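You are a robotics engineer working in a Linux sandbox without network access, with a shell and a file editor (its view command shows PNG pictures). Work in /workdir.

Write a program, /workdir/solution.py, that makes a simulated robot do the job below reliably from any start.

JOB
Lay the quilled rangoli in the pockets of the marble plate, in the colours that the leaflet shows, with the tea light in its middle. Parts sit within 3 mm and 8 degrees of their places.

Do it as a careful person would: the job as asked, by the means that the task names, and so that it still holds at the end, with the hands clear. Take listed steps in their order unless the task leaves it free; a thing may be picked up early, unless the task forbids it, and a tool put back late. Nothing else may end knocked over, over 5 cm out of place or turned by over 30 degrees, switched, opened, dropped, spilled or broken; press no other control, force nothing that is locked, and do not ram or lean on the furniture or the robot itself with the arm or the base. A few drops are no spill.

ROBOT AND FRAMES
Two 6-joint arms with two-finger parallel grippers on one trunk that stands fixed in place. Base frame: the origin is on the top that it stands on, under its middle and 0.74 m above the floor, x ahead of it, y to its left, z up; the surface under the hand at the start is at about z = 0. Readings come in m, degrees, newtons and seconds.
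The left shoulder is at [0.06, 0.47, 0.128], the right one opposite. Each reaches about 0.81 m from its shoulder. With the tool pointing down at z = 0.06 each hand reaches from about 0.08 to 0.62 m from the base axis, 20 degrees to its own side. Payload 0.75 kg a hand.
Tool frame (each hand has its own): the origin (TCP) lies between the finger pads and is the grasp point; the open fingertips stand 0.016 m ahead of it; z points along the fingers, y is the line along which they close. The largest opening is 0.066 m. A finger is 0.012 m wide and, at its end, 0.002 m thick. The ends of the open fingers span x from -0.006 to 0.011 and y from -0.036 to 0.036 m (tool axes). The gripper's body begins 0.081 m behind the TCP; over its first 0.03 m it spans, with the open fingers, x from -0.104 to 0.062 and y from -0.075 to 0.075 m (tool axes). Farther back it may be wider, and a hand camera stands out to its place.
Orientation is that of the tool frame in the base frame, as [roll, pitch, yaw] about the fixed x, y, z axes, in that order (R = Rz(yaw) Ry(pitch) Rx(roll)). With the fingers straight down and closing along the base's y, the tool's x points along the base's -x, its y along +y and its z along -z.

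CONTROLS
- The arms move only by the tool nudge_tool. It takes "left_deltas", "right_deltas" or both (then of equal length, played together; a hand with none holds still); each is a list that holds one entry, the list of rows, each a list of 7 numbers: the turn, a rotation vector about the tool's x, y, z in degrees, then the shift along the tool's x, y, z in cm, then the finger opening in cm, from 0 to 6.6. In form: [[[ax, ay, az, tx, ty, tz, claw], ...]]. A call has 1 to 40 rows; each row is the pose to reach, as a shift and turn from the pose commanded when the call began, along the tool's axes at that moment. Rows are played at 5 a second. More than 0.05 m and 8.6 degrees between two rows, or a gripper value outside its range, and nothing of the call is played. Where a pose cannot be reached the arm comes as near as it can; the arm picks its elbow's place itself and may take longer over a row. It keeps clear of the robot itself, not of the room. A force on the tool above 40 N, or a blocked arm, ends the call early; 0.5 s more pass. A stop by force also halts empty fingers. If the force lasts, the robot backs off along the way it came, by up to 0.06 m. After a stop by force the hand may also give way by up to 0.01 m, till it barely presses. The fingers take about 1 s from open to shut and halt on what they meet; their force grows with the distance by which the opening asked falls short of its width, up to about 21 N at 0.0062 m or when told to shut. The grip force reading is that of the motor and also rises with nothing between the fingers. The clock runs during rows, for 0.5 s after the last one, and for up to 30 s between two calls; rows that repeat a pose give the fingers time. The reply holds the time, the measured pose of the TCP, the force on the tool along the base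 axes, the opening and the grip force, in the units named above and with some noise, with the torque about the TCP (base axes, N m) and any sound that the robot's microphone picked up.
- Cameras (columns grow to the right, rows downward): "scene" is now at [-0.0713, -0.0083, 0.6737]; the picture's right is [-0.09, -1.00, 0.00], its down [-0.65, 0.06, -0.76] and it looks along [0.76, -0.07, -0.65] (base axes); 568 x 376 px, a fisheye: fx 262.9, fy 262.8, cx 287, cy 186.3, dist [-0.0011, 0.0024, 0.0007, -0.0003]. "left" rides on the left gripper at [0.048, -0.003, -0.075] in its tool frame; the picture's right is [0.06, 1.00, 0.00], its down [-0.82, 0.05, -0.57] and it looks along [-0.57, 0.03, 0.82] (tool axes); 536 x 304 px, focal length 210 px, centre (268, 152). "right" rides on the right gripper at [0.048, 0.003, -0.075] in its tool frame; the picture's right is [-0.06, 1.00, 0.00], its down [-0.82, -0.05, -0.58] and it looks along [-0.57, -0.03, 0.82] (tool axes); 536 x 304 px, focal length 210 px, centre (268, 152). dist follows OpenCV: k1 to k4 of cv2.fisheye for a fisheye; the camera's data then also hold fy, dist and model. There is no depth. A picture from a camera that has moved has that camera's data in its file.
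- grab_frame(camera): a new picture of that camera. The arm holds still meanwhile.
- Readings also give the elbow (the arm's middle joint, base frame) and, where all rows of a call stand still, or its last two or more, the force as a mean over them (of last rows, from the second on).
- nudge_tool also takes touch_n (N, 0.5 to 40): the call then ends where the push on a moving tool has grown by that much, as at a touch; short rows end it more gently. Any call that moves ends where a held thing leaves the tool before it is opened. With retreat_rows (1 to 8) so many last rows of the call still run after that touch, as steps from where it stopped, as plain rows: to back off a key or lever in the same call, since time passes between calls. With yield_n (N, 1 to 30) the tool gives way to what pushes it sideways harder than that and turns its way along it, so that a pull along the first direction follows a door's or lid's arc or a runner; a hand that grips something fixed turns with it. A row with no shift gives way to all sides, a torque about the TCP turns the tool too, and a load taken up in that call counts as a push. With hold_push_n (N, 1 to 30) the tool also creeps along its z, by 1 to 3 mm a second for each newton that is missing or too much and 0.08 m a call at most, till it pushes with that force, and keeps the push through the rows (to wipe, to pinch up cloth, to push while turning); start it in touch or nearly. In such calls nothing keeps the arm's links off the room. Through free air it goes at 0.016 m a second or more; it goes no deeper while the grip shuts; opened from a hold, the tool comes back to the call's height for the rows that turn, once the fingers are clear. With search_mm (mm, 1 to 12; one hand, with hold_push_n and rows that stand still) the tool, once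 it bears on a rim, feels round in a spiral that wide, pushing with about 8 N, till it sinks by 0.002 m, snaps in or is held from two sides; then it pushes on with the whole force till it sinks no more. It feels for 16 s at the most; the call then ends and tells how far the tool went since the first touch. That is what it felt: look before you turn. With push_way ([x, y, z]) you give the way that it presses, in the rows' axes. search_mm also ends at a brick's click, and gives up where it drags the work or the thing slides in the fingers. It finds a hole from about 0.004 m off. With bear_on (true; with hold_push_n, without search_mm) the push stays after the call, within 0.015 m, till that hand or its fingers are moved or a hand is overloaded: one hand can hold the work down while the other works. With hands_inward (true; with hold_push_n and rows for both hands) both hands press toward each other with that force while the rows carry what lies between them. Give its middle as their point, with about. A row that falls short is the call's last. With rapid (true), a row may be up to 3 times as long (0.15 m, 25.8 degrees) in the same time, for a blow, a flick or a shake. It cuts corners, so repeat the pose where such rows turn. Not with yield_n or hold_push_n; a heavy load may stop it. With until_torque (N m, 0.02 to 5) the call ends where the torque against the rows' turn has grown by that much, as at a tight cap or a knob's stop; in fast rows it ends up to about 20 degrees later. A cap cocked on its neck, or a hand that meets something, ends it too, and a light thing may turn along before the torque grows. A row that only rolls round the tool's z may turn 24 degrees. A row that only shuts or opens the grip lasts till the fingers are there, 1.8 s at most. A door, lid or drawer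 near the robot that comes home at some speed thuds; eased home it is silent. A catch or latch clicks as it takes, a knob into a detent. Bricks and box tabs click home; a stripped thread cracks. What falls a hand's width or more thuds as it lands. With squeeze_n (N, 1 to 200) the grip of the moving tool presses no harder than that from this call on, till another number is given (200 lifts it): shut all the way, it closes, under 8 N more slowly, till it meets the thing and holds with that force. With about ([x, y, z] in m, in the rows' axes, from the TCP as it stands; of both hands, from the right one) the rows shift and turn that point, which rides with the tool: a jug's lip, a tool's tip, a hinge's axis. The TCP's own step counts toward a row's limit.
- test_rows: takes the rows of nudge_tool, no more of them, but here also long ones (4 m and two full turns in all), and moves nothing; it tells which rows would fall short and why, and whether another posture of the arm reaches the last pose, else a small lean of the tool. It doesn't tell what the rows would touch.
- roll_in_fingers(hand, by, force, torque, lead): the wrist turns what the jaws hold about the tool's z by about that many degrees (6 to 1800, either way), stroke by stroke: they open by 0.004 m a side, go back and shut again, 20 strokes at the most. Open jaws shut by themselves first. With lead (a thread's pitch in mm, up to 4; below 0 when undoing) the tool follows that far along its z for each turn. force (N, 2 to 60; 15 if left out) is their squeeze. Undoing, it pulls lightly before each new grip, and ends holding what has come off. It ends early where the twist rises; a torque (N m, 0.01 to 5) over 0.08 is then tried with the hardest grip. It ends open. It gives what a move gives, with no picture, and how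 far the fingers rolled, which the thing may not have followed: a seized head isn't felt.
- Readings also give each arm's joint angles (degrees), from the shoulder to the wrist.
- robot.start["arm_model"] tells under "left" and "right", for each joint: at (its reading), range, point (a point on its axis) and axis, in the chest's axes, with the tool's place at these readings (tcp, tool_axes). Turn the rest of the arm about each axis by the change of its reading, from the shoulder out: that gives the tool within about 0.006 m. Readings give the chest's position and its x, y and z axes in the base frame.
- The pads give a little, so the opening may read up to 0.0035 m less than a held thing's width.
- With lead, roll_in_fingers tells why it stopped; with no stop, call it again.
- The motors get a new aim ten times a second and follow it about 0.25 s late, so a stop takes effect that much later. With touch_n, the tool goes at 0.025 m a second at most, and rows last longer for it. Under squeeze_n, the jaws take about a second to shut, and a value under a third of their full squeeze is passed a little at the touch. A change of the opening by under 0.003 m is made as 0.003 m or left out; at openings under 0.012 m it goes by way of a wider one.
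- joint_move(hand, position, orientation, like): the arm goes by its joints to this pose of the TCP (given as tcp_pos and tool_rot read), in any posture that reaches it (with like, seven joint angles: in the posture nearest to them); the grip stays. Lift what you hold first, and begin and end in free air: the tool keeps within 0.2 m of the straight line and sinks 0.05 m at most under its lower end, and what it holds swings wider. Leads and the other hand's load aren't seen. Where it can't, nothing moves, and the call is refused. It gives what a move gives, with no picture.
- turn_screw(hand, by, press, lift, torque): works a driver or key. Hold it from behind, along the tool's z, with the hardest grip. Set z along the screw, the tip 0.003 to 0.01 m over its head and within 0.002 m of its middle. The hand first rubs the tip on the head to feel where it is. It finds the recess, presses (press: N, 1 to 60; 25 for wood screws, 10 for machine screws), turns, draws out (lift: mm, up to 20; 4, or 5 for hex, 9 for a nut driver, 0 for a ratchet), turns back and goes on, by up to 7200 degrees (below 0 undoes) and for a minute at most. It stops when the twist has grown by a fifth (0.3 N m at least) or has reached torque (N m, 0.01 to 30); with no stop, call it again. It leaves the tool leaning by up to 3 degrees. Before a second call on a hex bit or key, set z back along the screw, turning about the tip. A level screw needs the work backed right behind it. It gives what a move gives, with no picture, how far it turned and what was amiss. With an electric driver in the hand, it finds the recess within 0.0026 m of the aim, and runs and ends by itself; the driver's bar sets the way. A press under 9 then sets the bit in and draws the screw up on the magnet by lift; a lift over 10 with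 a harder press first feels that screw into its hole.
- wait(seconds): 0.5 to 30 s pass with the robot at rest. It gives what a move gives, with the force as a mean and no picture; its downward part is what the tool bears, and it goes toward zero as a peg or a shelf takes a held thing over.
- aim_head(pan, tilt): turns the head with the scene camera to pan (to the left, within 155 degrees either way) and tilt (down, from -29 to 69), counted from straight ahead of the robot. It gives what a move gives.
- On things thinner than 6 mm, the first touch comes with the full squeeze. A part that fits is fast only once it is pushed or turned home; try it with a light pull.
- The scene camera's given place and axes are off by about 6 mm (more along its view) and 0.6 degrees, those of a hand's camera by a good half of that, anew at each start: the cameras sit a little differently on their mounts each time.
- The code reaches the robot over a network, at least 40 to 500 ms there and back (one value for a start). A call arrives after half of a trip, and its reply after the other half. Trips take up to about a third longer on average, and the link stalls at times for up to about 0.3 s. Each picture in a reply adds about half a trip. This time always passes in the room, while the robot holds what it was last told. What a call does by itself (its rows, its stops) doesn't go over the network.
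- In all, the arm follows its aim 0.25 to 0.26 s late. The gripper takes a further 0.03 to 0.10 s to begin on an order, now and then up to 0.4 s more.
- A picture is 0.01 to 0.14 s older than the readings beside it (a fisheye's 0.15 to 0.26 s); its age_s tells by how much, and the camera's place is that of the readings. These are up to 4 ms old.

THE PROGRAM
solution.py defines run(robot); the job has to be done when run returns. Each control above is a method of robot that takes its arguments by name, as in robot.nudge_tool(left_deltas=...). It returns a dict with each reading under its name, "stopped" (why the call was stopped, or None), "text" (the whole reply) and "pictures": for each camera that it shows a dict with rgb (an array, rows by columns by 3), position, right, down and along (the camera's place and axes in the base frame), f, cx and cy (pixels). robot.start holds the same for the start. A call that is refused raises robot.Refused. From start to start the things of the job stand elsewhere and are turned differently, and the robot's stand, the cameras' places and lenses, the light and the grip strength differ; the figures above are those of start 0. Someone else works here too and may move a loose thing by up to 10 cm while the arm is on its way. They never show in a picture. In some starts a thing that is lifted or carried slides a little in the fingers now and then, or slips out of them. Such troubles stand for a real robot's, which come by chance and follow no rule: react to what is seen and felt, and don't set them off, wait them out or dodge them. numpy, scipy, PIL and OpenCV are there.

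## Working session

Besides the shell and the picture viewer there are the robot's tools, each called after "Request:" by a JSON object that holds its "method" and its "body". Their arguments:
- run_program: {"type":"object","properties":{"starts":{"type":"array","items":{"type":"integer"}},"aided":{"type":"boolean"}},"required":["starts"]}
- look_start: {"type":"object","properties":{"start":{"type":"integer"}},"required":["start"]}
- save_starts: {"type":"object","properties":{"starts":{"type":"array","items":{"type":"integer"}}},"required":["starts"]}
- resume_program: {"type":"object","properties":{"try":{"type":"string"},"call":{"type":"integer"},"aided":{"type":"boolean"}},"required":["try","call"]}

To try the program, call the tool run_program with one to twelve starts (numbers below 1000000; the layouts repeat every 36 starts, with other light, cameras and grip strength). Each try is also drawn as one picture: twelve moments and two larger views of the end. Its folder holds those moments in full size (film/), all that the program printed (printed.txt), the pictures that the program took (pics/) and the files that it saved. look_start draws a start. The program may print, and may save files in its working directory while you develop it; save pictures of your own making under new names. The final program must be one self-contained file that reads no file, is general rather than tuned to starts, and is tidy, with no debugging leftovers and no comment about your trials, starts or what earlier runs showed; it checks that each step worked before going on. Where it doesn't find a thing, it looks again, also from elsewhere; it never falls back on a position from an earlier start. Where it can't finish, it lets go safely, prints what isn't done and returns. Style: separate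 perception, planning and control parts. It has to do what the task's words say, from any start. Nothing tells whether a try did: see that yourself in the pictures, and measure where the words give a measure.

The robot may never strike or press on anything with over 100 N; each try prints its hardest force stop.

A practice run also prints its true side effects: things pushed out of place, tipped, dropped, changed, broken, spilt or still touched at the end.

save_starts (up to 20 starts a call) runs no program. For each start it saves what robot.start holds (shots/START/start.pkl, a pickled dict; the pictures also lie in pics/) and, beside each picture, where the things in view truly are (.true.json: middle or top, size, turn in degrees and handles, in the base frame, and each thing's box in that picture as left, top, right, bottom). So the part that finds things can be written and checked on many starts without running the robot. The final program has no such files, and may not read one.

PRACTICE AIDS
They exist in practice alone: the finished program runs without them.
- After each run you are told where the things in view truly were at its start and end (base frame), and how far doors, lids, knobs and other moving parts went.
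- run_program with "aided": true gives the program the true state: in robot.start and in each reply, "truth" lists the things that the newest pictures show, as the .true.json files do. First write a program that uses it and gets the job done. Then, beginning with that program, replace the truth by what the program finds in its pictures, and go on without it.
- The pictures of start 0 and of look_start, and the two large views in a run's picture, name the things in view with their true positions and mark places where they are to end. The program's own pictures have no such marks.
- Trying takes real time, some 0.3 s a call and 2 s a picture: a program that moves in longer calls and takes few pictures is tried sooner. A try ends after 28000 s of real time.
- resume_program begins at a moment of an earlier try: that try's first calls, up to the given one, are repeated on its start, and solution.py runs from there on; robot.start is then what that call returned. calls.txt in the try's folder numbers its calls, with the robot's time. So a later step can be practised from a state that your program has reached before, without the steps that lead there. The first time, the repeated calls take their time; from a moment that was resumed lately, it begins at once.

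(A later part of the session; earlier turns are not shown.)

```bash
cd /workdir; cat src/2_perception.py | head -520
```

```text
# ---------------------------------------------------------------------------- perception

def camera_pose(picture):
    """The camera's pose as the picture reports it."""
    u, _, v = np.linalg.svd(np.array([picture[k] for k in ("right", "down", "along")]).T)
    pose = frame(picture["position"])
    pose[:3, :3] = u @ v
    return pose


class View:
    """A picture, the pose that it was taken from, and the parts of it that are hidden."""

    def __init__(self, picture, pose, white=(1, 1, 1)):
        self.pose = pose
        self.focal = np.array([picture["f"], picture.get("fy", picture["f"])])
        self.centre = np.array([picture["cx"], picture["cy"]]) - 0.5
        self.dist = picture.get("dist")
        self.raw = np.asarray(picture["rgb"], np.float32) / 255
        self.hidden = np.zeros(self.raw.shape[:2], np.uint8)
        self.balance(white)

    def balance(self, white):
        rgb = self.raw / np.array(white, np.float32)
        self.linear = rgb ** 2.2
        self.hsv = cv2.cvtColor(cv2.GaussianBlur(rgb, (0, 0), 0.8), cv2.COLOR_RGB2HSV)

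    def project(self, points):
        local = apply(inv(self.pose), points)
        if self.dist is None:
            flat = local[..., :2] / np.maximum(local[..., 2:], 0.005)
        else:
            off_axis = np.maximum(norm(local[..., :2], axis=-1, keepdims=True), 1e-9)
            angle = np.arctan2(off_axis, local[..., 2:])
            bent = angle * np.polyval([*self.dist[::-1], 1], angle ** 2)
            flat = local[..., :2] / off_axis * bent
        return flat * self.focal + self.centre

    def sample(self, image, pixels, outside=0.0):
        return cv2.remap(image.astype(np.float32), pixels.astype(np.float32), None,
                         cv2.INTER_LINEAR, borderValue=(outside,) * 4)

    def visible(self, pixels):
        return self.sample(self.hidden, pixels.reshape(-1, pixels.shape[-2], 2), 1) == 0

    def hide(self, points, margin):
        """Mark what lies behind a convex body as hidden, with a margin in pixels."""
        hull = cv2.convexHull(self.project(points).round().astype(np.int32))
        cv2.fillConvexPoly(self.hidden, hull, 1)
        cv2.polylines(self.hidden, [hull], True, 1, 2 * margin)

    def hide_part(self, kind, pose):
        self.hide(apply(pose, corners(KINDS[kind].shape)), 3)

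    def hide_fingers(self, tool, opening):
        finger = np.array([[11, 0, 16], [-4, 0, 16], [-4, 0, -62], [19.5, 95, -34], [5, 95, -66]])
        for side in (1, -1):
            self.hide(apply(tool, (finger * MM + [0, opening / 2, 0]) * [1, side, 1]), 3)

    def colour(self, kind):
        """Mask of the pixels that have the colour of this kind of part."""
        hue, saturation, value = cv2.split(self.hsv)
        if kind == "tea light":
            around = cv2.dilate(value * (saturation < 0.25), np.ones((31, 31)))
            bright = value > np.maximum(0.72 * around, 0.6 * np.percentile(value, 95))
            mask = bright & (saturation < 0.22)
        else:
            low, high = KINDS[kind].hue
            mask = ((hue - low) % 360 < high - low) & (saturation > KINDS[kind].saturation)
            mask &= value > 0.1
        return cv2.morphologyEx(mask.astype(np.uint8), cv2.MORPH_CLOSE, np.ones((3, 3)))


class Chart:
    """A square patch of a level plane, on which a view is redrawn as seen from above."""

    def __init__(self, view, middle, z, half, step):
        self.view, self.step = view, step
        ticks = np.arange(-round(half / step), round(half / step) + 1) * step
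        x, y = np.meshgrid(middle[0] + ticks, middle[1] + ticks)
        self.points = np.dstack([x, y, np.full(x.shape, z)])
        self.pixels = view.project(self.points)
        self.seen = view.visible(self.pixels)

    def draw(self, image):
        return self.view.sample(image, self.pixels)

    def stencil(self, half, polygons):
        """A template of convex polygons, each given as (points, value)."""
        size = round(half / self.step)
        image = np.zeros((2 * size + 1,) * 2, np.float32)
        for points, value in polygons:
            hull = cv2.convexHull(((points[:, :2] / self.step + size) * 16).astype(np.int32))
            cv2.fillConvexPoly(image, hull, value, shift=4)
        return image

    def match(self, field, template, yaws):
        """Score and pose at which template(yaw) fits a field of +1 and -1 best."""
        field = (field * self.seen).astype(np.float32)
        found = []
        for yaw in yaws:
            image = template(yaw)
            scores = cv2.matchTemplate(field, image / abs(image).sum(), cv2.TM_CCORR)
            _, score, _, (column, row) = cv2.minMaxLoc(scores)
            middle = len(image) // 2
            found.append((score, level(*self.points[row + middle, column + middle], yaw)))
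        return max(found, key=lambda entry: entry[0])


def corners(shape):
    return np.vstack([shape.outline.points, shape.outline.points + [0, 0, shape.height]])


def find_edges(view, image, pixels, normals, reach):
    """Offset and strength of the steepest rise of the image along each normal."""
    steps = np.arange(-reach - 1.5, reach + 1.6, 0.5)
    profile = view.sample(image, pixels[:, None] + steps[:, None] * normals[:, None], np.nan)
    slope = np.nan_to_num(profile[:, 2:] - profile[:, :-2])
    peak, rows = np.argmax(slope[:, 1:-1], 1) + 1, np.arange(len(pixels))
    before, at, after = (slope[rows, peak + k] for k in (-1, 0, 1))
    fraction = 0.5 * (before - after) / np.minimum(before - 2 * at + after, -1e-9)
    return steps[peak + 1] + 0.5 * np.clip(fraction, -1, 1), at


# `information` is what the edges alone tell about the pose; `share` is the part of the visible
# edge points, `count` in all, that lay where the fit puts them; `swell` is how many pixels
# farther out than the outline they lay on the whole, as blur makes them do.
Fit = namedtuple("Fit", "pose information count share swell")
EDGE_NOISE = 0.5           # pixels, with an allowance for errors that neighbours share


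def fit_edges(view, image, edges, start, covariance, reaches, blur):
    """Refine a pose until the object's edges(pose) lie on rises of the image."""
    pose, swell, prior = start, 0.0, np.eye(7) / blur ** 2
    prior[:6, :6] = inv(covariance)
    for reach in reaches:
        points, normals = edges(pose)
        pixels = view.project(apply(pose, points))
        along = view.project(apply(pose, points + 1e-4 * np.cross([0, 0, 1], normals))) - pixels
        across = np.c_[along[:, 1], -along[:, 0]] / np.maximum(norm(along, axis=1), 1e-9)[:, None]
        outward = view.project(apply(pose, points + 1e-4 * normals)) - pixels
        across *= np.sign((outward * across).sum(1))[:, None]
        pixels += swell * across
        seen = view.visible(pixels + 2 * across)[0] & view.visible(pixels - 2 * across)[0]
        if seen.sum() < 10:
            return Fit(start, np.zeros((6, 6)), 0, 0.0, 0.0)
        points, pixels, across = points[seen], pixels[seen], across[seen]
        offsets, strength = find_edges(view, image, pixels, across, reach)
        targets = pixels + offsets[:, None] * across
        strong = strength > max(0.15 * np.percentile(strength, 70), 1e-3)
        for _ in range(3):
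            local = apply(inv(view.pose) @ pose, points)
            misses = ((targets - view.project(apply(pose, points))) * across).sum(1) - swell
            gradient = np.c_[across, -(across * local[:, :2]).sum(1) / local[:, 2]]
            gradient = gradient * view.focal[0] / local[:, 2:] @ (inv(view.pose) @ pose)[:3, :3]
            rows = np.c_[gradient, np.cross(points, gradient), np.ones(len(points))]
            weights = strong / (1 + (4 * misses / reach) ** 2) / EDGE_NOISE ** 2
            normal = rows.T @ (rows * weights[:, None]) + prior
            pull = rows.T @ (weights * misses) - prior @ np.r_[twist(inv(start) @ pose), swell]
            step = np.linalg.solve(normal, pull)
            pose, swell = pose @ frame(step[:3], step[3:6]), swell + step[6]
    good = strong & (abs(misses) < 0.9)
    view.dbg = getattr(view, 'dbg', []) + [(view.project(apply(pose, points)), targets, good)]  #D
    information = (normal - prior)[:6, :6] - np.outer(normal[6, :6], normal[6, :6]) / normal[6, 6]
    return Fit(pose, information, int(good.sum()), good.mean(), swell)


def match_plate(view, near, span):
    """Rough pose of the plate within `span` of a point, up to sixths of a turn, and its score."""
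    half = PLATE_RADIUS + 12 * MM
    chart = Chart(view, near, PLATE_TOP, span + half, 3 * MM)
    grey = cv2.GaussianBlur(view.raw.min(2), (0, 0), 0.7)
    drawn = chart.draw(grey)
    marble = np.maximum(cv2.dilate(drawn, np.ones((15, 15))), 0.75 * np.percentile(grey, 98))

    def template(yaw):
        holes = [(apply(level(yaw=yaw) @ pocket.mouth, pocket.edge.points), -1.5)
                 for pocket in POCKETS if pocket.edge]
        discs = [(PLATE_RIM.points * 1.08, -1), (PLATE_RIM.points, 0.6)]
        return cv2.GaussianBlur(chart.stencil(half, discs + holes), (0, 0), 1)

    field = np.clip((drawn / marble - 0.76) / 0.08, -1, 1)
    return chart.match(field, template, np.arange(-14, 46, 2) * DEG)


def fit_plate(view, start, covariance, filled, reaches):
    """Exact pose of the plate from its rim and its empty pockets."""
    empty = [pocket for pocket in POCKETS if pocket.edge and pocket not in filled]
    points = np.vstack([PLATE_RIM.points] + [apply(p.mouth, p.edge.points) for p in empty])
    normals = np.vstack([-PLATE_RIM.normals] + [p.edge.normals @ p.mouth[:3, :3].T for p in empty])
    return fit_edges(view, view.linear.min(2), lambda pose: (points, normals),
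                     start, covariance, reaches, 0.2)


def marble_colour(view, plate):
    """The colour in which a camera shows the plate's white, scaled to a green of 1."""
    chart = Chart(view, plate[:2, 3], PLATE_TOP, 0.085, 4 * MM)
    colours = chart.draw(view.raw)[chart.seen]
    white = np.median(colours[colours.min(1) >= np.median(colours.min(1))], axis=0)
    return white / white[1]


def match_part(view, kind, mask, near, span):
    """The best match of a part's silhouette with a colour mask, within `span` of a point."""
    shape = KINDS[kind].shape
    eye = view.pose[:3, 3] - near
    half = norm(shape.outline.points, axis=1).max() + shape.height * norm(eye[:2]) / eye[2] + 0.01
    chart = Chart(view, near, near[2], span + half, 1.25 * MM)

    def shadow(points):
        return eye + (points - eye) * eye[2] / (eye[2] - points[:, 2:])

    def template(yaw):
        inside = chart.stencil(half, [(shadow(apply(level(yaw=yaw), corners(shape))), 1)])
        ring = cv2.dilate(inside, cv2.getStructuringElement(cv2.MORPH_ELLIPSE, (7, 7))) - inside
        if shape is LIGHT:
            top = shape.outline.points + [0, 0, shape.height]
            inside = chart.stencil(half, [(shadow(top), 1), (shadow(FLAME), 0)])
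        return inside / inside.sum() - 0.6 * ring / ring.sum()

    yaws = np.arange(0, max(shape.period, DEG), 9 * DEG)
    drawn = chart.draw(mask)
    if shape is not LIGHT:
        drawn = cv2.morphologyEx(drawn, cv2.MORPH_CLOSE, np.ones((3, 3)))
    score, pose = chart.match(2 * drawn - 1, template, yaws)
    if shape is LIGHT and not flame_seen(view, pose):
        score = 0.0
    return Part(kind, pose, score)


def flame_seen(view, pose):
    pixel = view.project(apply(pose, [[[0, 0, 22 * MM]]]))
    hue, saturation, _ = view.sample(view.hsv, pixel)[0, 0]
    return 15 < hue < 55 and saturation > 0.25


def find_parts(view, kind, z=2 * MM):
    """Everything on the table that looks like a part of this kind."""
    shape, mask = KINDS[kind].shape, view.colour(kind)
    chart = Chart(view, view.pose[:2, 3], z + shape.height / 2, 1.5 * view.pose[2, 3], 2 * MM)
    blobs = (chart.draw(mask) > 0.5) & chart.seen
    _, _, stats, middles = cv2.connectedComponentsWithStats(blobs.astype(np.uint8))
    footprint = cv2.contourArea(shape.outline.points[:, :2].astype(np.float32)) / chart.step ** 2
    parts = []
    for (_, _, width, height, area), middle in zip(stats[1:], middles[1:]):
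        if 0.4 * footprint < area < 6 * footprint:
            near = np.r_[chart.points[round(middle[1]), round(middle[0]), :2], z]
            parts.append(match_part(view, kind, mask, near, max(width, height) * chart.step / 2))
    return [part for part in parts if part.score > 0.35]


def part_contrast(view, kind, pose):
    """An image that rises across the part's outline, however the part itself is shaded."""
    body = np.zeros(view.hidden.shape, np.uint8)
    pixels = view.project(apply(pose, corners(KINDS[kind].shape)))
    cv2.fillConvexPoly(body, cv2.convexHull(pixels.astype(np.int32)), 1)
    own = view.hsv[(body & view.colour(kind)) > 0]
    if len(own) < 30:
        return np.zeros(body.shape, np.float32)
    hue, saturation, _ = cv2.split(view.hsv)
    own_hue = KINDS[kind].hue[0] + np.median((own[:, 0] - KINDS[kind].hue[0]) % 360)
    likeness = saturation * np.clip(1.2 - abs(wrap(hue - own_hue, 360)) / 30, 0, 1)
    likeness = cv2.morphologyEx(likeness.astype(np.float32), cv2.MORPH_CLOSE, np.ones((3, 3)))
    return -cv2.GaussianBlur(np.minimum(likeness, np.percentile(own[:, 1], 25)), (0, 0), 0.7)


def fit_part(view, kind, start, covariance, reaches=(6, 4, 2.5, 2, 2), sunk=0.0):
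    """Exact pose of a part from its silhouette; `sunk` is how deep it stands in a pocket."""
    shape = KINDS[kind].shape
    points, normals = shape.outline
    if shape is not LIGHT:
        image = part_contrast(view, kind, start)
    elif start[2, 3] > PLATE_TOP + 2 * MM:       # white against the red holder
        image = np.minimum(view.hsv[..., 1], 0.55)
    else:                                        # on a grey tray only its top stands out
        image, sunk = -view.linear.min(2), shape.height

    def silhouette(pose):
        facing = ((apply(inv(pose), view.pose[:3, 3]) - points) * normals).sum(1) > 0
        return points + np.where(facing, sunk, shape.height)[:, None] * [0, 0, 1], normals

    return fit_edges(view, image, silhouette, start, covariance, reaches, 1.2)


def fit_top(view, kind, start, covariance):
    """Pose of the holder or the tea light, tilt included, from the circles of its plain top."""
    shape = KINDS[kind].shape
    points, normals = shape.outline
    top = points + [0, 0, shape.height]
    rgb = view.linear ** (1 / 2.2)
    pixels = view.project(apply(start, top - 4 * MM * normals))
    own = np.median(view.sample(rgb, pixels[None])[0][view.visible(pixels)[0]], axis=0)
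    unlike = np.minimum(norm(rgb - own, axis=2) / norm(own), PAR['cap'])
    if shape is HOLDER:
        top = np.vstack([top, top - (28 - PAR['recess']) * MM * normals])
        normals = np.vstack([normals, -normals])
    return fit_edges(view, cv2.GaussianBlur(unlike, (0, 0), 0.6), lambda pose: (top, normals),
                     start, covariance, (6, 4, 3, 2, 2), 0.8)


def grain(view):
    """The fine pattern of a picture, at an even contrast."""
    value = view.raw.max(2)
    fine = cv2.GaussianBlur(value, (0, 0), PAR['s1']) - cv2.GaussianBlur(value, (0, 0), PAR['s2'])
    return fine / np.sqrt(cv2.GaussianBlur(fine ** 2, (0, 0), PAR['s3']) + PAR['floor'] ** 2)


PAR = dict(s1=0.6, s2=1.8, s3=3, floor=0.004, inset=0.8, margin=5, hin=17, hout=-1, cap=0.25, recess=19.6)
# The pattern on a part's top: points in the part's frame, and the picture's grain at them.
Face = namedtuple("Face", "points shades")


def face_of(view, kind, pose):
    shape = KINDS[kind].shape
    edge, normals = shape.outline
    x, y = np.meshgrid(*[np.arange(-32, 32, 0.5) * MM] * 2)
    points = np.c_[x.ravel(), y.ravel(), np.full(x.size, shape.height)]
    inset = ((edge * normals).sum(1) - points @ normals.T).min(1)
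    points = points[(inset > PAR['hout'] * MM) & (inset < (28 - PAR['hin']) * MM) if shape is HOLDER else inset > PAR['inset'] * MM]
    pixels = view.project(apply(pose, points))
    seen = view.visible(pixels)[0]
    return Face(points[seen], view.sample(grain(view), pixels[None, seen])[0])


def fit_face(view, face, start, covariance):
    """A part's pose, tilt included, from the pattern on its top, and how well that matched."""
    image = grain(view)
    hidden = cv2.dilate(view.hidden, np.ones((PAR['margin'],) * 2))
    seen = view.sample(hidden, view.project(apply(start, face.points))[None], 1)[0] == 0
    if seen.sum() < 200:
        return start, 0.0
    points, wanted = face.points[seen], face.shades[seen]
    middle, prior = frame(points.mean(0)), inv(covariance)

    def pixels(step):
        return view.project(apply(start @ middle @ frame(step[:3], step[3:]) @ inv(middle), points))

    def likeness(shades, wanted):
        return shades @ wanted / (norm(shades, axis=-1) * norm(wanted) + 1e-9)

    def shifted(step):
        shifts = np.mgrid[-10:11, -10:11].reshape(2, -1).T
        scores = likeness(view.sample(image, pixels(step)[::3] + shifts[:, None]), wanted[::3])
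        slopes = np.array([(pixels(step + unit) - pixels(step)).mean(0) for unit in np.eye(6)[:2] * MM])
        return scores.max(), step + np.r_[shifts[scores.argmax()] @ inv(slopes) * MM, [0] * 4]

    def refined(step):
        units = np.r_[[0.1 * MM] * 3, [0.3 * DEG] * 3]
        for _ in range(12):
            steps = step + np.vstack([0 * units, np.diag(units), np.diag(-units)])
            shades = view.sample(image, np.array([pixels(near) for near in steps]))
            slopes = (shades[1:7] - shades[7:]) / (2 * units[:, None])
            normal, pull = 0.02 * slopes @ slopes.T, 0.03 * slopes @ (wanted - shades[0])
            step = step + np.linalg.solve(normal + prior, pull - prior @ step)
        return likeness(shades[0], wanted), step

    tilts = np.array([0, 0.5, -0.5, 1, -1]) * covariance[3, 3] ** 0.5
    guesses = sorted((shifted(np.array([0, 0, 0, a, b, 0])) for a in tilts for b in tilts),
                     key=lambda guess: -guess[0])
    score, step = max((refined(step) for _, step in guesses[:4]), key=lambda fit: fit[0])
    return start @ middle @ frame(step[:3], step[3:]) @ inv(middle), score


def seat_error(view, kind, found, seat):
    """How far a part's top seems to lie from where it would if the part were seated."""
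    shape = KINDS[kind].shape
    top = shape.outline.points + [0, 0, shape.height]
    shifts = view.project(apply(found, top)) - view.project(apply(seat, top))
    return norm(shifts, axis=1).max() * apply(inv(view.pose) @ seat, top)[:, 2].mean() / view.focal[0]


def colour_share(view, kind, pose):
    """The share of the visible top of a part at this pose that has the part's colour."""
    shape = KINDS[kind].shape
    rings = np.vstack([shape.outline.points * scale for scale in (0.6, 0.75, 0.9)])
    pixels = view.project(apply(pose, rings + [0, 0, shape.height]))
    seen = view.visible(pixels)[0]
    return view.sample(view.colour(kind), pixels[None])[0][seen].mean() if seen.mean() > 0.6 else np.nan


def surfaces(view):
    """Masks of the bare table, which is wood or mat, and of what is grey like the trays."""
    hue, saturation, _ = cv2.split(view.hsv)
    table = (abs(saturation - 0.33) < 0.18) & ((abs(hue - 36) < 10) | (abs(hue - 160) < 22))
    return table, ~table & (saturation < 0.25)


def ground_under(view, part):
    """Height of what a loose part stands on, the table or a tray."""
    points, normals = KINDS[part.kind].shape.outline
    around = np.vstack([points + gap * MM * normals for gap in (3, 6)])
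    pixels = view.project(apply(part.pose, around))
    table, tray = (view.sample(mask, pixels[None])[0] @ view.visible(pixels)[0]
                   for mask in surfaces(view))
    return 0.0 if table > tray else TRAY_FLOOR


def crowd_around(view, part):
    """The points near a loose part that are not the flat ground it stands on."""
    ground = part.pose[2, 3]
    view.hide_part(part.kind, part.pose)
    chart = Chart(view, part.pose[:2, 3], ground + 10 * MM, 60 * MM, MM)

    def solid(mask):
        return cv2.morphologyEx((mask & chart.seen).astype(np.uint8), cv2.MORPH_OPEN, np.ones((3, 3)))

    table, grey = (chart.draw(mask) > 0.5 for mask in surfaces(view))
    if ground < TRAY_FLOOR / 2:
        taken = solid(~table)
    elif ground < 2 * TRAY_FLOOR:
        rim = cv2.dilate(solid(table), cv2.getStructuringElement(cv2.MORPH_ELLIPSE, (11, 11)))
        taken = solid(~grey) | rim
    else:
        taken = solid(~grey & ~table)
    return chart.points[taken > 0]


def is_bare(view, spot, radius):
    """Whether the table is seen to be bare around a spot."""
    chart = Chart(view, spot, 0, radius, 3 * MM)
    return (chart.draw(surfaces(view)[0]) * chart.seen).mean() > 0.96


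def find_leaflet(view, plate):
    """Pose of the middle of the leaflet's foot, x pointing away, and its half width."""
    chart = Chart(view, plate[:2, 3] + [0.2, 0], 0, 0.36, 2.5 * MM)
    _, saturation, value = cv2.split(chart.draw(view.hsv))
    off_plate = norm(chart.points[..., :2] - plate[:2, 3], axis=2) > PLATE_RADIUS + 14 * MM
    paper = (saturation < 0.14) & (value > 0.6 * np.percentile(value[~off_plate], 80))
    foot = off_plate & (chart.points[..., 0] > plate[0, 3])
    foot &= np.roll(saturation > 0.2, 3, 1) & ~np.roll(paper, 1, 1)
    for ahead in range(5):
        foot &= np.roll(paper, -ahead, 1)
    points, best = chart.points[foot], []
    for yaw in np.arange(-25, 25.1, 0.5) * DEG:
        depths = points @ [np.cos(yaw), np.sin(yaw), 0]
        for depth in depths[::4]:
            line = points[abs(depths - depth) < 3 * MM]
            if len(line) > len(best):
                best, pose = line, level(yaw=yaw)
    if len(best) < 40:
        return None
    local = apply(inv(pose), best)
    low, high = np.percentile(local[:, 1], (1, 99))
    middle = level(np.median(local[:, 0]) - chart.step, (low + high) / 2)
    return pose @ middle, max((high - low) / 2, LEAFLET_WIDTH - (high - low) / 2)


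def leaflet_corners(foot, half_width):
    top = LEAFLET_HEIGHT * np.tan(LEAFLET_LEAN), LEAFLET_HEIGHT
    return apply(foot, [(x, y, z) for x, z in ((0, 0), top) for y in (-half_width, half_width)])
```

```bash
cd /workdir; cat src/3_arm.py src/4_planning.py src/5_control.py
```

```text
# ----------------------------------------------------------------------- the arm's model

JOINTS = [0, 1, 3, 4, 5, 6]        # the third of the seven readings has no joint behind it


def read_pose(reply, hand):
    roll, pitch, yaw = np.array(reply[hand + "_tool_rot"]) * DEG
    return (frame(reply[hand + "_tcp_pos"], (0, 0, yaw))
            @ frame(turn=(0, pitch, 0)) @ frame(turn=(roll, 0, 0)))


def screws(axes, points, pose):
    """How a pose moves, along its own axes, per turn about each of the given lines."""
    shifts = np.cross(axes, pose[:3, 3] - points)
    return np.hstack([shifts @ pose[:3, :3], axes @ pose[:3, :3]]).T


class Chain:
    """Kinematics of one arm, with the errors of its joint readings and its camera's mount."""

    def __init__(self, start, hand):
        model, chest = start["arm_model"][hand], np.array(start["chest position"])
        self.home = np.array(model["at"])[JOINTS] * DEG
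        self.limits = np.array(model["range"])[JOINTS] * DEG
        self.points = np.array(model["point"])[JOINTS] + chest
        self.axes = np.array(model["axis"])[JOINTS]
        self.axes /= norm(self.axes, axis=1, keepdims=True)
        self.tool = frame(model["tcp"] + chest)
        u, _, v = np.linalg.svd(np.array(model["tool_axes"]).T)
        self.tool[:3, :3] = u @ v
        self.shoulder = self.points[1]
        self.wrist = apply(inv(self.tool), self.points[4])
        self.mount = inv(read_pose(start, hand)) @ camera_pose(start["pictures"][hand])
        self.errors = np.zeros(12)

    def lines(self, joints):
        """The tool's pose, and the axis and a point of each joint."""
        turn, shift, axes, points = np.eye(3), np.zeros(3), [], []
        for axis, point, angle in zip(self.axes, self.points, joints - self.home):
            axes.append(turn @ axis)
            points.append(turn @ point + shift)
            turn = turn @ cv2.Rodrigues(axis * angle)[0]
            shift = points[-1] - turn @ point
        moved = np.eye(4)
        moved[:3, :3], moved[:3, 3] = turn, shift
        return moved @ self.tool, np.array(axes), np.array(points)

    def pose(self, joints):
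        return self.lines(joints)[0]

    def stretch(self, pose):
        """Distance from the shoulder to the wrist."""
        return norm(apply(pose, self.wrist) - self.shoulder)

    def solve(self, pose, near=None):
        """Joint angles for a pose, next to the given ones or else with the least wrist roll."""
        if near is None:
            joints = self.home.copy()
            wanted, now = (apply(p, self.wrist) - self.shoulder for p in (pose, self.tool))
            joints[0] += self.axes[0, 2] * wrap(np.arctan2(*wanted[1::-1]) - np.arctan2(*now[1::-1]))
            joints[5] += np.sign(self.axes[5, 2]) * (yaw_of(pose) - yaw_of(self.pose(joints)))
        else:
            joints = near.copy()
        for _ in range(25):
            reached, axes, points = self.lines(joints)
            step = np.linalg.solve(screws(axes, points, reached), twist(inv(reached) @ pose))
            joints += step / max(1, abs(step).max() / 0.4)
            if abs(step).max() < 1e-3:
                break
        return wrap(joints) if near is None else joints

    def true_joints(self, readings):
        return readings + self.errors[:6]

    def camera(self, readings):
        mount = self.mount @ frame(self.errors[6:9], self.errors[9:])
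        return self.pose(self.true_joints(readings)) @ mount

    def sensitivity(self, readings, thing):
        """How a thing seems to move, along its own axes, per unit of each of the errors."""
        _, axes, points = self.lines(self.true_joints(readings))
        camera = self.camera(readings)
        turns = screws(camera[:3, :3].T, camera[:3, 3], thing)
        return -np.hstack([screws(axes, points, thing), np.vstack([turns[3:], 0 * turns[3:]]), turns])


# One view of the plate: the arm, its joint readings, the plate's pose in the camera's frame.
Sighting = namedtuple("Sighting", "chain readings plate information")
ERROR_SPREAD = np.r_[[2.5 * DEG] * 6, 3 * MM, 3 * MM, 7 * MM, [0.4 * DEG] * 3]
MODEL_NOISE = spread(0.25 * MM, 0.3 * MM, 0.08 * DEG, 0.08 * DEG)


def calibrate(chains, sightings, first_guess):
    """Fit the errors of both arms to their sightings; gives the plate's pose and the worst miss."""
    prior = np.r_[ERROR_SPREAD, ERROR_SPREAD, 12 * MM, 12 * MM, 2 * DEG] ** -2.0
    state = np.r_[chains[0].errors, chains[1].errors, 0, 0, 0]
    for robust in [0] * 4 + [1] * 4:
        plate = first_guess @ level(state[24], state[25], 0, state[26])
        normal, pull, worst = np.diag(prior), -prior * state, 0.0
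        for sighting in sightings:
            first = 12 * chains.index(sighting.chain)
            rows = np.zeros((6, 27))
            rows[:, first:first + 12] = sighting.chain.sensitivity(sighting.readings, plate)
            rows[[0, 1, 5], [24, 25, 26]] = 1
            miss = twist(inv(plate) @ sighting.chain.camera(sighting.readings) @ sighting.plate)
            weight = inv(inv(sighting.information) + MODEL_NOISE)
            weight /= 1 + robust * miss @ weight @ miss / 50
            normal += rows.T @ weight @ rows
            pull += rows.T @ weight @ miss
            worst = max(worst, norm(miss[:2]))
        state += np.linalg.solve(normal, pull)
        chains[0].errors, chains[1].errors = state[:12].copy(), state[12:24].copy()
    return plate, worst


# ------------------------------------------------------------------------------ planning

DOWN = np.diag([-1.0, 1.0, -1.0, 1.0])      # fingers down, the camera on the robot's side
PADS = np.array([3, 0, 12]) * MM            # the point of the tool that grips
TIPS = np.array([3, 0, 16]) * MM
MAX_STRETCH = 0.592
CLEARANCE = 12 * MM
CARRY = 60 * MM                             # height of a carried part's underside
LEANS = np.array([0, 8, -8, 15, -15, 21, -21, 27, -27]) * DEG
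OPEN = 66 * MM
FINGER_ROOM = 8.5 * MM                      # what a finger needs beside a part
WALL_BEHIND, WALL_BESIDE = 0.22, 0.81       # room for the hands, from the leaflet's foot


def hand_points():
    """Points on the hand: fingers, their carriers, rail, camera, bracket and wrist."""
    boxes = [((-6, 11), 36, (16, 16)), ((-6, 24), 48, (-20, -20)), ((-10, 38), 62, (-52, -52)),
             ((-35, 35), 75, (-70, -112)), ((40, 66), 28, (-62, -115)),
             ((-104, -40), 28, (-81, -81)), ((-130, -40), 28, (-120, -165)),
             ((-45, 45), 45, (-160, -240))]
    return np.array([(x, y, z) for xs, half, zs in boxes for x in np.linspace(*xs, 3)
                     for y in np.linspace(-half, half, 5) for z in set(zs)]) * MM


HAND = hand_points()


def tool_at(point, yaw, lean, tool_point=PADS):
    """The tool pose that puts a point of the tool at a place; it leans about its closing line."""
    return level(*point, yaw) @ DOWN @ frame(turn=(0, lean, 0)) @ frame(-np.asarray(tool_point))


def grip_on(pose, shape, turn, lean):
    """The tool pose that grips a part across its width."""
    height = shape.grip + 5 * MM * abs(np.sin(lean))
    return tool_at(pose[:3, 3] + [0, 0, height], yaw_of(pose) + turn, lean)


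def raised(pose, height):
    return level(z=height) @ pose


def turns_for(shape, pocket=None):
    """The ways round in which the hand can hold a part, loose or in its pocket."""
    if shape.period:
        return np.array([0, np.pi])
    if pocket is not None and shape is COIL:
        return np.array([0, 25, -25, 180, 155, -155]) * DEG
    return np.arange(0, 360, 30) * DEG


def room_beside(part, turn):
    """The free width beside a loose part, where the fingers go down at this turn."""
    if part.crowd is None:
        return np.inf
    along, across, _ = apply(inv(part.pose @ level(yaw=turn)), part.crowd).T
    return abs(across[abs(along) < 9 * MM]).min(initial=np.inf) - KINDS[part.kind].shape.width / 2


def way_out(part):
    """The short shift that takes a part farthest from what crowds it."""
    points = apply(part.pose, KINDS[part.kind].shape.outline.points[::4])[:, None, :2]

    def gap(shift):
        return sum(norm(points + share * shift - part.crowd[::3, :2], axis=2).min() for share in (0.5, 1))

    angles = np.arange(0, 360, 20) * DEG
    return level(*max(16 * MM * np.c_[np.cos(angles), np.sin(angles)], key=gap))


# How a part gets from one pose to another: the hand's turn on it at either end and its lean.
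Move = namedtuple("Move", "cost hand pick_turn place_turn lean")


class Planner:
    """Knows what the arms can reach and what they have to keep clear of."""

    def __init__(self, chains):
        self.chains = chains
        self.leaflet = level(1.0), 0.0          # out of reach, until it has been seen
        self.known = {}

    def set_leaflet(self, leaflet):
        self.leaflet, self.known = leaflet, {}

    def clearance(self, tool):
        points = apply(tool, HAND)
        foot, half_width = self.leaflet
        x, y, z = apply(inv(foot), points).T
        front = z * np.sin(LEAFLET_LEAN) - x * np.cos(LEAFLET_LEAN)
        leaflet = np.max([front, abs(y) - half_width, z - LEAFLET_HEIGHT], axis=0)
        neck = norm(points[:, :2], axis=1) - 0.05
        shoulders = np.hypot(points[:, 0] - 0.06, abs(points[:, 1]) - 0.47) - 0.085
        table = points[HAND[:, 2] < -0.05, 2] - 0.03
        walls = np.minimum(WALL_BEHIND - x, WALL_BESIDE - abs(points[:, 1] - foot[1, 3]))
        return np.concatenate([leaflet, neck, shoulders, table, walls]).min()

    def in_work_area(self, point):
        """Whether a part may lie at this point: on the table, and not behind the leaflet."""
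        foot, half_width = self.leaflet
        x, y, _ = apply(inv(foot), point)
        return point[0] > 0.03 and abs(y) < 0.74 and x < (0.14 if abs(y) > half_width else 0)

    def pose_cost(self, hand, tool):
        """How awkward a pose is; infinite if it is out of reach or too near to something."""
        chain = self.chains[hand]
        stretch = chain.stretch(tool)
        gap = self.clearance(tool) if stretch < MAX_STRETCH else 0
        if gap < CLEARANCE:
            return np.inf
        joints = chain.solve(tool)
        margin = np.minimum(joints - chain.limits[:, 0], chain.limits[:, 1] - joints).min()
        if margin < 12 * DEG:
            return np.inf
        return (max(0, (stretch - 0.55) / 0.025) ** 2 + max(0, (0.035 - gap) / 0.012) ** 2
                + max(0, (35 * DEG - margin) / (15 * DEG)) ** 2 + 0.15 * joints[5] ** 2)

    def grip_cost(self, hand, pose, shape, turn, lean):
        key = (hand, id(shape), *np.round([*pose[:3, 3], yaw_of(pose) + turn, lean], 4))
            tool = grip_on(pose, shape, turn, lean)
            reachable = self.chains[hand].stretch(raised(tool, 25 * MM)) < MAX_STRETCH
            self.known[key] = self.pose_cost(hand, tool) if reachable else np.inf

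    def move(self, part, goal, pocket=None, hands=("left", "right")):
        """The easiest way for one hand to take a part to the goal; its cost may be infinite."""
        shape = KINDS[part.kind].shape
        best = Move(np.inf, None, 0, 0, 0)
        picks = [(turn, np.interp(room_beside(part, turn) - FINGER_ROOM, (0, MM, 6 * MM), (8, 2, 0)))
                 for turn in turns_for(shape)]
        for hand in hands:
            for lean in LEANS:
                lean_cost = (lean / (11 * DEG)) ** 2
                if lean_cost >= best.cost:
                    break
                places = [(self.grip_cost(hand, goal, shape, turn, lean), turn)
                          for turn in turns_for(shape, pocket)]
                if min(places)[0] == np.inf:
                    continue
                for turn, cramped in picks:
                    pick_cost = self.grip_cost(hand, part.pose, shape, turn, lean) + cramped
                    for place_cost, place_turn in places:
                        cost = lean_cost + pick_cost + place_cost
                        if cost < best.cost and (shape is not PETAL or turn == place_turn):
                            best = Move(cost, hand, turn, place_turn, lean)
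        return best

    def assign(self, parts, pockets, plate):
        """The part, pocket and move to begin with, out of the best pairing of them all."""
        moves = [[self.move(part, plate @ pocket.seat, pocket) for pocket in pockets]
                 for part in parts]
        count = min(len(parts), len(pockets))
        pairings = ([*zip(range(count), order)] for order in permutations(range(len(pockets)), count))
        pairs = min(pairings, key=lambda pairs: sum(min(moves[i][j].cost, 25) for i, j in pairs))
        i, j = min(pairs, key=lambda pair: (moves[pair[0]][pair[1]].hand or "~",
                                            moves[pair[0]][pair[1]].cost))
        return parts[i], pockets[j], moves[i][j]

    def relay(self, part, pocket, plate, spots):
        """A free spot and the move to it, from which a hand can take the part to its pocket."""
        best, goal = Move(np.inf, None, 0, 0, 0), None
        yaws = np.arange(0, KINDS[part.kind].shape.period or 1, 60 * DEG)
        for spot in spots:
            for yaw in yaws:
                between = part._replace(pose=level(*spot, 0, yaw))
                first = self.move(part, between.pose)
                if first.cost < best.cost:
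                    cost = first.cost + self.move(between, plate @ pocket.seat, pocket).cost
                    if cost < best.cost:
                        best, goal = first._replace(cost=cost), between.pose
        return goal, best

    def parking(self, hand):
        return tool_at((0.27, self.chains[hand].shoulder[1] * 0.95, 0.22), 0, 0)

    def within_reach(self, hand, tool, margin=CLEARANCE):
        """The pose, drawn toward the parking place and turned as far as need be."""
        way = self.parking(hand)[:2, 3] - tool[:2, 3]
        for shift in np.arange(0, norm(way), 8 * MM):
            for turn in np.array([0, 15, -15]) * DEG:
                pose = level(*(way / norm(way) * shift)) @ tool
                pose[:3, :3] = level(yaw=turn)[:3, :3] @ pose[:3, :3]
                if self.pose_cost(hand, pose) < np.inf and self.clearance(pose) > margin:
                    return pose
        return self.parking(hand)

    def viewpoint(self, hand, target, distance, yaw, lean, margin=30 * MM):
        """A pose from which the hand's camera sees the target just over the fingertips."""
        ahead = np.array([0.048, 0, -0.075]) + distance * np.array([-0.276, 0, 0.961])
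        return self.within_reach(hand, tool_at(target, yaw, lean, ahead), margin)

    def route(self, hand, joints, goal):
        """Joint angles that lead to the goal without coming near to anything."""
        chain = self.chains[hand]
        start, end = chain.pose(joints), chain.solve(goal)
        floor = min(start[2, 3], goal[2, 3]) - 8 * MM
        needed = min(25 * MM, self.clearance(start), self.clearance(goal)) - 3 * MM

        def margin(path):
            poses = [chain.pose(q) for a, b in zip([joints] + path, path)
                     for q in np.linspace(a, b, int(abs(b - a).max() / (8 * DEG)) + 6)]
            return min(min(self.clearance(pose) - needed, pose[2, 3] - floor) for pose in poses)

        def detours():
            yield [end]
            hub = np.array([0.27, 0.5 * chain.shoulder[1], max(start[2, 3], goal[2, 3]) + 0.02])
            for share in (0.15, 0.3, 0.6, 1):
                first, second = (frame(share * (hub - pose[:3, 3])) @ pose for pose in (start, goal))
                yield [chain.solve(first, joints), chain.solve(second, end), end]

        tried = []
        for path in detours():
            tried.append((margin(path), path))
            if tried[-1][0] >= 0:
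                break
        return max(tried, key=lambda entry: entry[0])[1]


# ------------------------------------------------------------------------------- control

ROW_SHIFT, ROW_TURN, MAX_ROWS = 28 * MM, 8 * DEG, 36
STILL = 3                  # rows after which the hand has come to rest
SQUEEZE = 12.0             # newtons


class Interrupted(Exception):
    """A move ended early: the hand met something or lost what it held."""


class Arm:
    """Moves one arm to true poses in spite of its joints' offsets and friction."""

    def __init__(self, robot, hand, chain):
        self.robot, self.hand, self.chain = robot, hand, chain
        self.white = np.ones(3)
        self.claw = OPEN
        self.take_readings(robot.start)
        self.aim = chain.solve(frame(robot.start[hand + "_tcp_pos"]) @ DOWN, self.readings)
        self.sag = self.readings - self.aim

    def take_readings(self, reply):
        near = np.array(reply[self.hand + "_joint angles"])[JOINTS] * DEG
        self.readings = self.chain.solve(read_pose(reply, self.hand), near)
        self.opening = reply[self.hand + "_grip_width"]

    @property
    def joints(self):
        return self.chain.true_joints(self.readings)

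    @property
    def pose(self):
        return self.chain.pose(self.joints)

    def load(self, joints):
        """How far beyond a middling reach the hand is; the shoulder sags and sticks with it."""
        return norm(self.chain.pose(joints)[:2, 3] - self.chain.shoulder[:2]) - 0.33

    def slack(self, joints):
        """Somewhat less than how far each joint trails its aim."""
        return np.array([0.06, 0.48 + 1.4 * max(self.load(joints), -0.1), 0.2, 0.06, 0.08, 0.08]) * DEG

    def follow(self, path, rest=0, touching=False):
        """Pass through these true joint angles, leading each joint by its slack.

        In free air, what the joints then trail by tells how far they sag.
        """
        before, joints = self.readings, self.joints
        way = np.clip((self.aim - self.readings + self.sag) / self.slack(joints), -1, 1)
        load, aims = self.load(joints), [self.aim]
        for goal in path:
            way = np.where(abs(goal - joints) > 0.03 * DEG, np.sign(goal - joints), way)
            sag = self.sag + [0, 4 * DEG * (self.load(goal) - load), 0, 0, 0, 0]
            lead = way * self.slack(goal) - sag
            aims += self.rows_between(aims[-1], goal - self.chain.errors[:6] + lead)
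            joints = goal
        self.play(aims[1:] + [aims[-1]] * rest)
        if not touching:
            lag, slack = self.readings - self.aim, self.slack(self.joints)
            self.sag = np.where(way * (self.readings - before) > 0.5 * DEG, lag + way * slack,
                                np.clip(sag, lag - slack, lag + slack))

    def rows_between(self, start, end):
        """Aims from start to end in steps that a row allows, slowing toward the end."""
        count = 1
        while True:
            shares = np.linspace(0, 1, count + 1)
            aims = start + (shares + 0.5 * shares ** 2 * (1 - shares))[:, None] * (end - start)
            poses = [self.chain.pose(aim) for aim in aims]
            steps = np.array([twist(inv(a) @ b) for a, b in zip(poses, poses[1:])])
            excess = max(norm(steps[:, :3], axis=1).max() / ROW_SHIFT,
                         norm(steps[:, 3:], axis=1).max() / ROW_TURN)
            if excess <= 1:
                return list(aims[1:])
            count = int(count * excess) + 1

    def play(self, aims, **options):
        while aims:
            origin, rows = inv(self.chain.pose(self.aim)), []
            for aim in aims[:MAX_ROWS]:
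                step = twist(origin @ self.chain.pose(aim))
                if norm(step[3:]) > 160 * DEG:
                    break
                rows.append([*(step[3:] / DEG).tolist(), *(step[:3] * 100).tolist(), round(self.claw * 100, 3)])
            reply = self.robot.nudge_tool(**{self.hand + "_deltas": [rows]}, **options)
            self.take_readings(reply)
            self.aim, aims = aims[len(rows) - 1], aims[len(rows):]
            if reply["stopped"]:
                self.aim = self.readings
                raise Interrupted(reply["stopped"])

    def trace(self, poses, rest=0, touching=False):
        """Pass through poses that lie close together."""
        path = [self.joints]
        for pose in poses:
            path.append(self.chain.solve(pose, path[-1]))
        self.follow(path[1:], rest, touching)

    def line(self, goal, rest=0, touching=False):
        """Go straight to a pose."""
        step = twist(inv(self.pose) @ goal)
        count = int(max(norm(step[:3]) / 0.014, norm(step[3:]) / (6 * DEG))) + 1
        shares = np.arange(1, count + 1) / count
        self.trace([self.pose @ frame(s * step[:3], s * step[3:]) for s in shares], rest, touching)

    def settle(self, goal, across, up, tries=4):
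        """Go to a pose and correct until the hand is near enough; False if it is held up."""
        for attempt in range(tries):
            self.line(goal, STILL)
            miss = self.pose[:3, 3] - goal[:3, 3]
            log('    settle', miss * 1000)  #D
            if attempt and miss[2] > up + 1.5 * MM:
                return False
            if norm(miss[:2]) < across and abs(miss[2]) < up:
                break
        return True

    def set_claw(self, opening):
        self.claw = min(opening, OPEN)
        self.play([self.aim], squeeze_n=SQUEEZE)

    def holds(self, shape):
        """Whether the shut fingers stand as far apart as this shape is wide."""
        return self.claw == 0 and -3.5 * MM < self.opening - shape.width < 1.2 * MM

    def anchor(self):
        """In free air, command an absolute pose, so that the aim is known exactly again."""
        pose = self.chain.pose(self.aim)
        turn = pose[:3, :3]
        angles = np.array([np.arctan2(turn[2, 1], turn[2, 2]), -np.arcsin(turn[2, 0]), yaw_of(pose)])
        try:
            self.take_readings(self.robot.joint_move(
                hand=self.hand, position=pose[:3, 3].tolist(), orientation=(angles / DEG).tolist(),
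                like=np.insert(self.aim / DEG, 2, 0).tolist()))
        except self.robot.Refused:
            return
        self.sag = self.readings - self.aim

    def look(self):
        """A view from the hand's camera; the hand has to be at rest."""
        picture = self.robot.grab_frame(camera=self.hand)["pictures"][self.hand]
        view = View(picture, self.chain.camera(self.readings), self.white)
        view.hide_fingers(self.pose, self.opening)
        VIEWS.append(view)  #D
        return view
```

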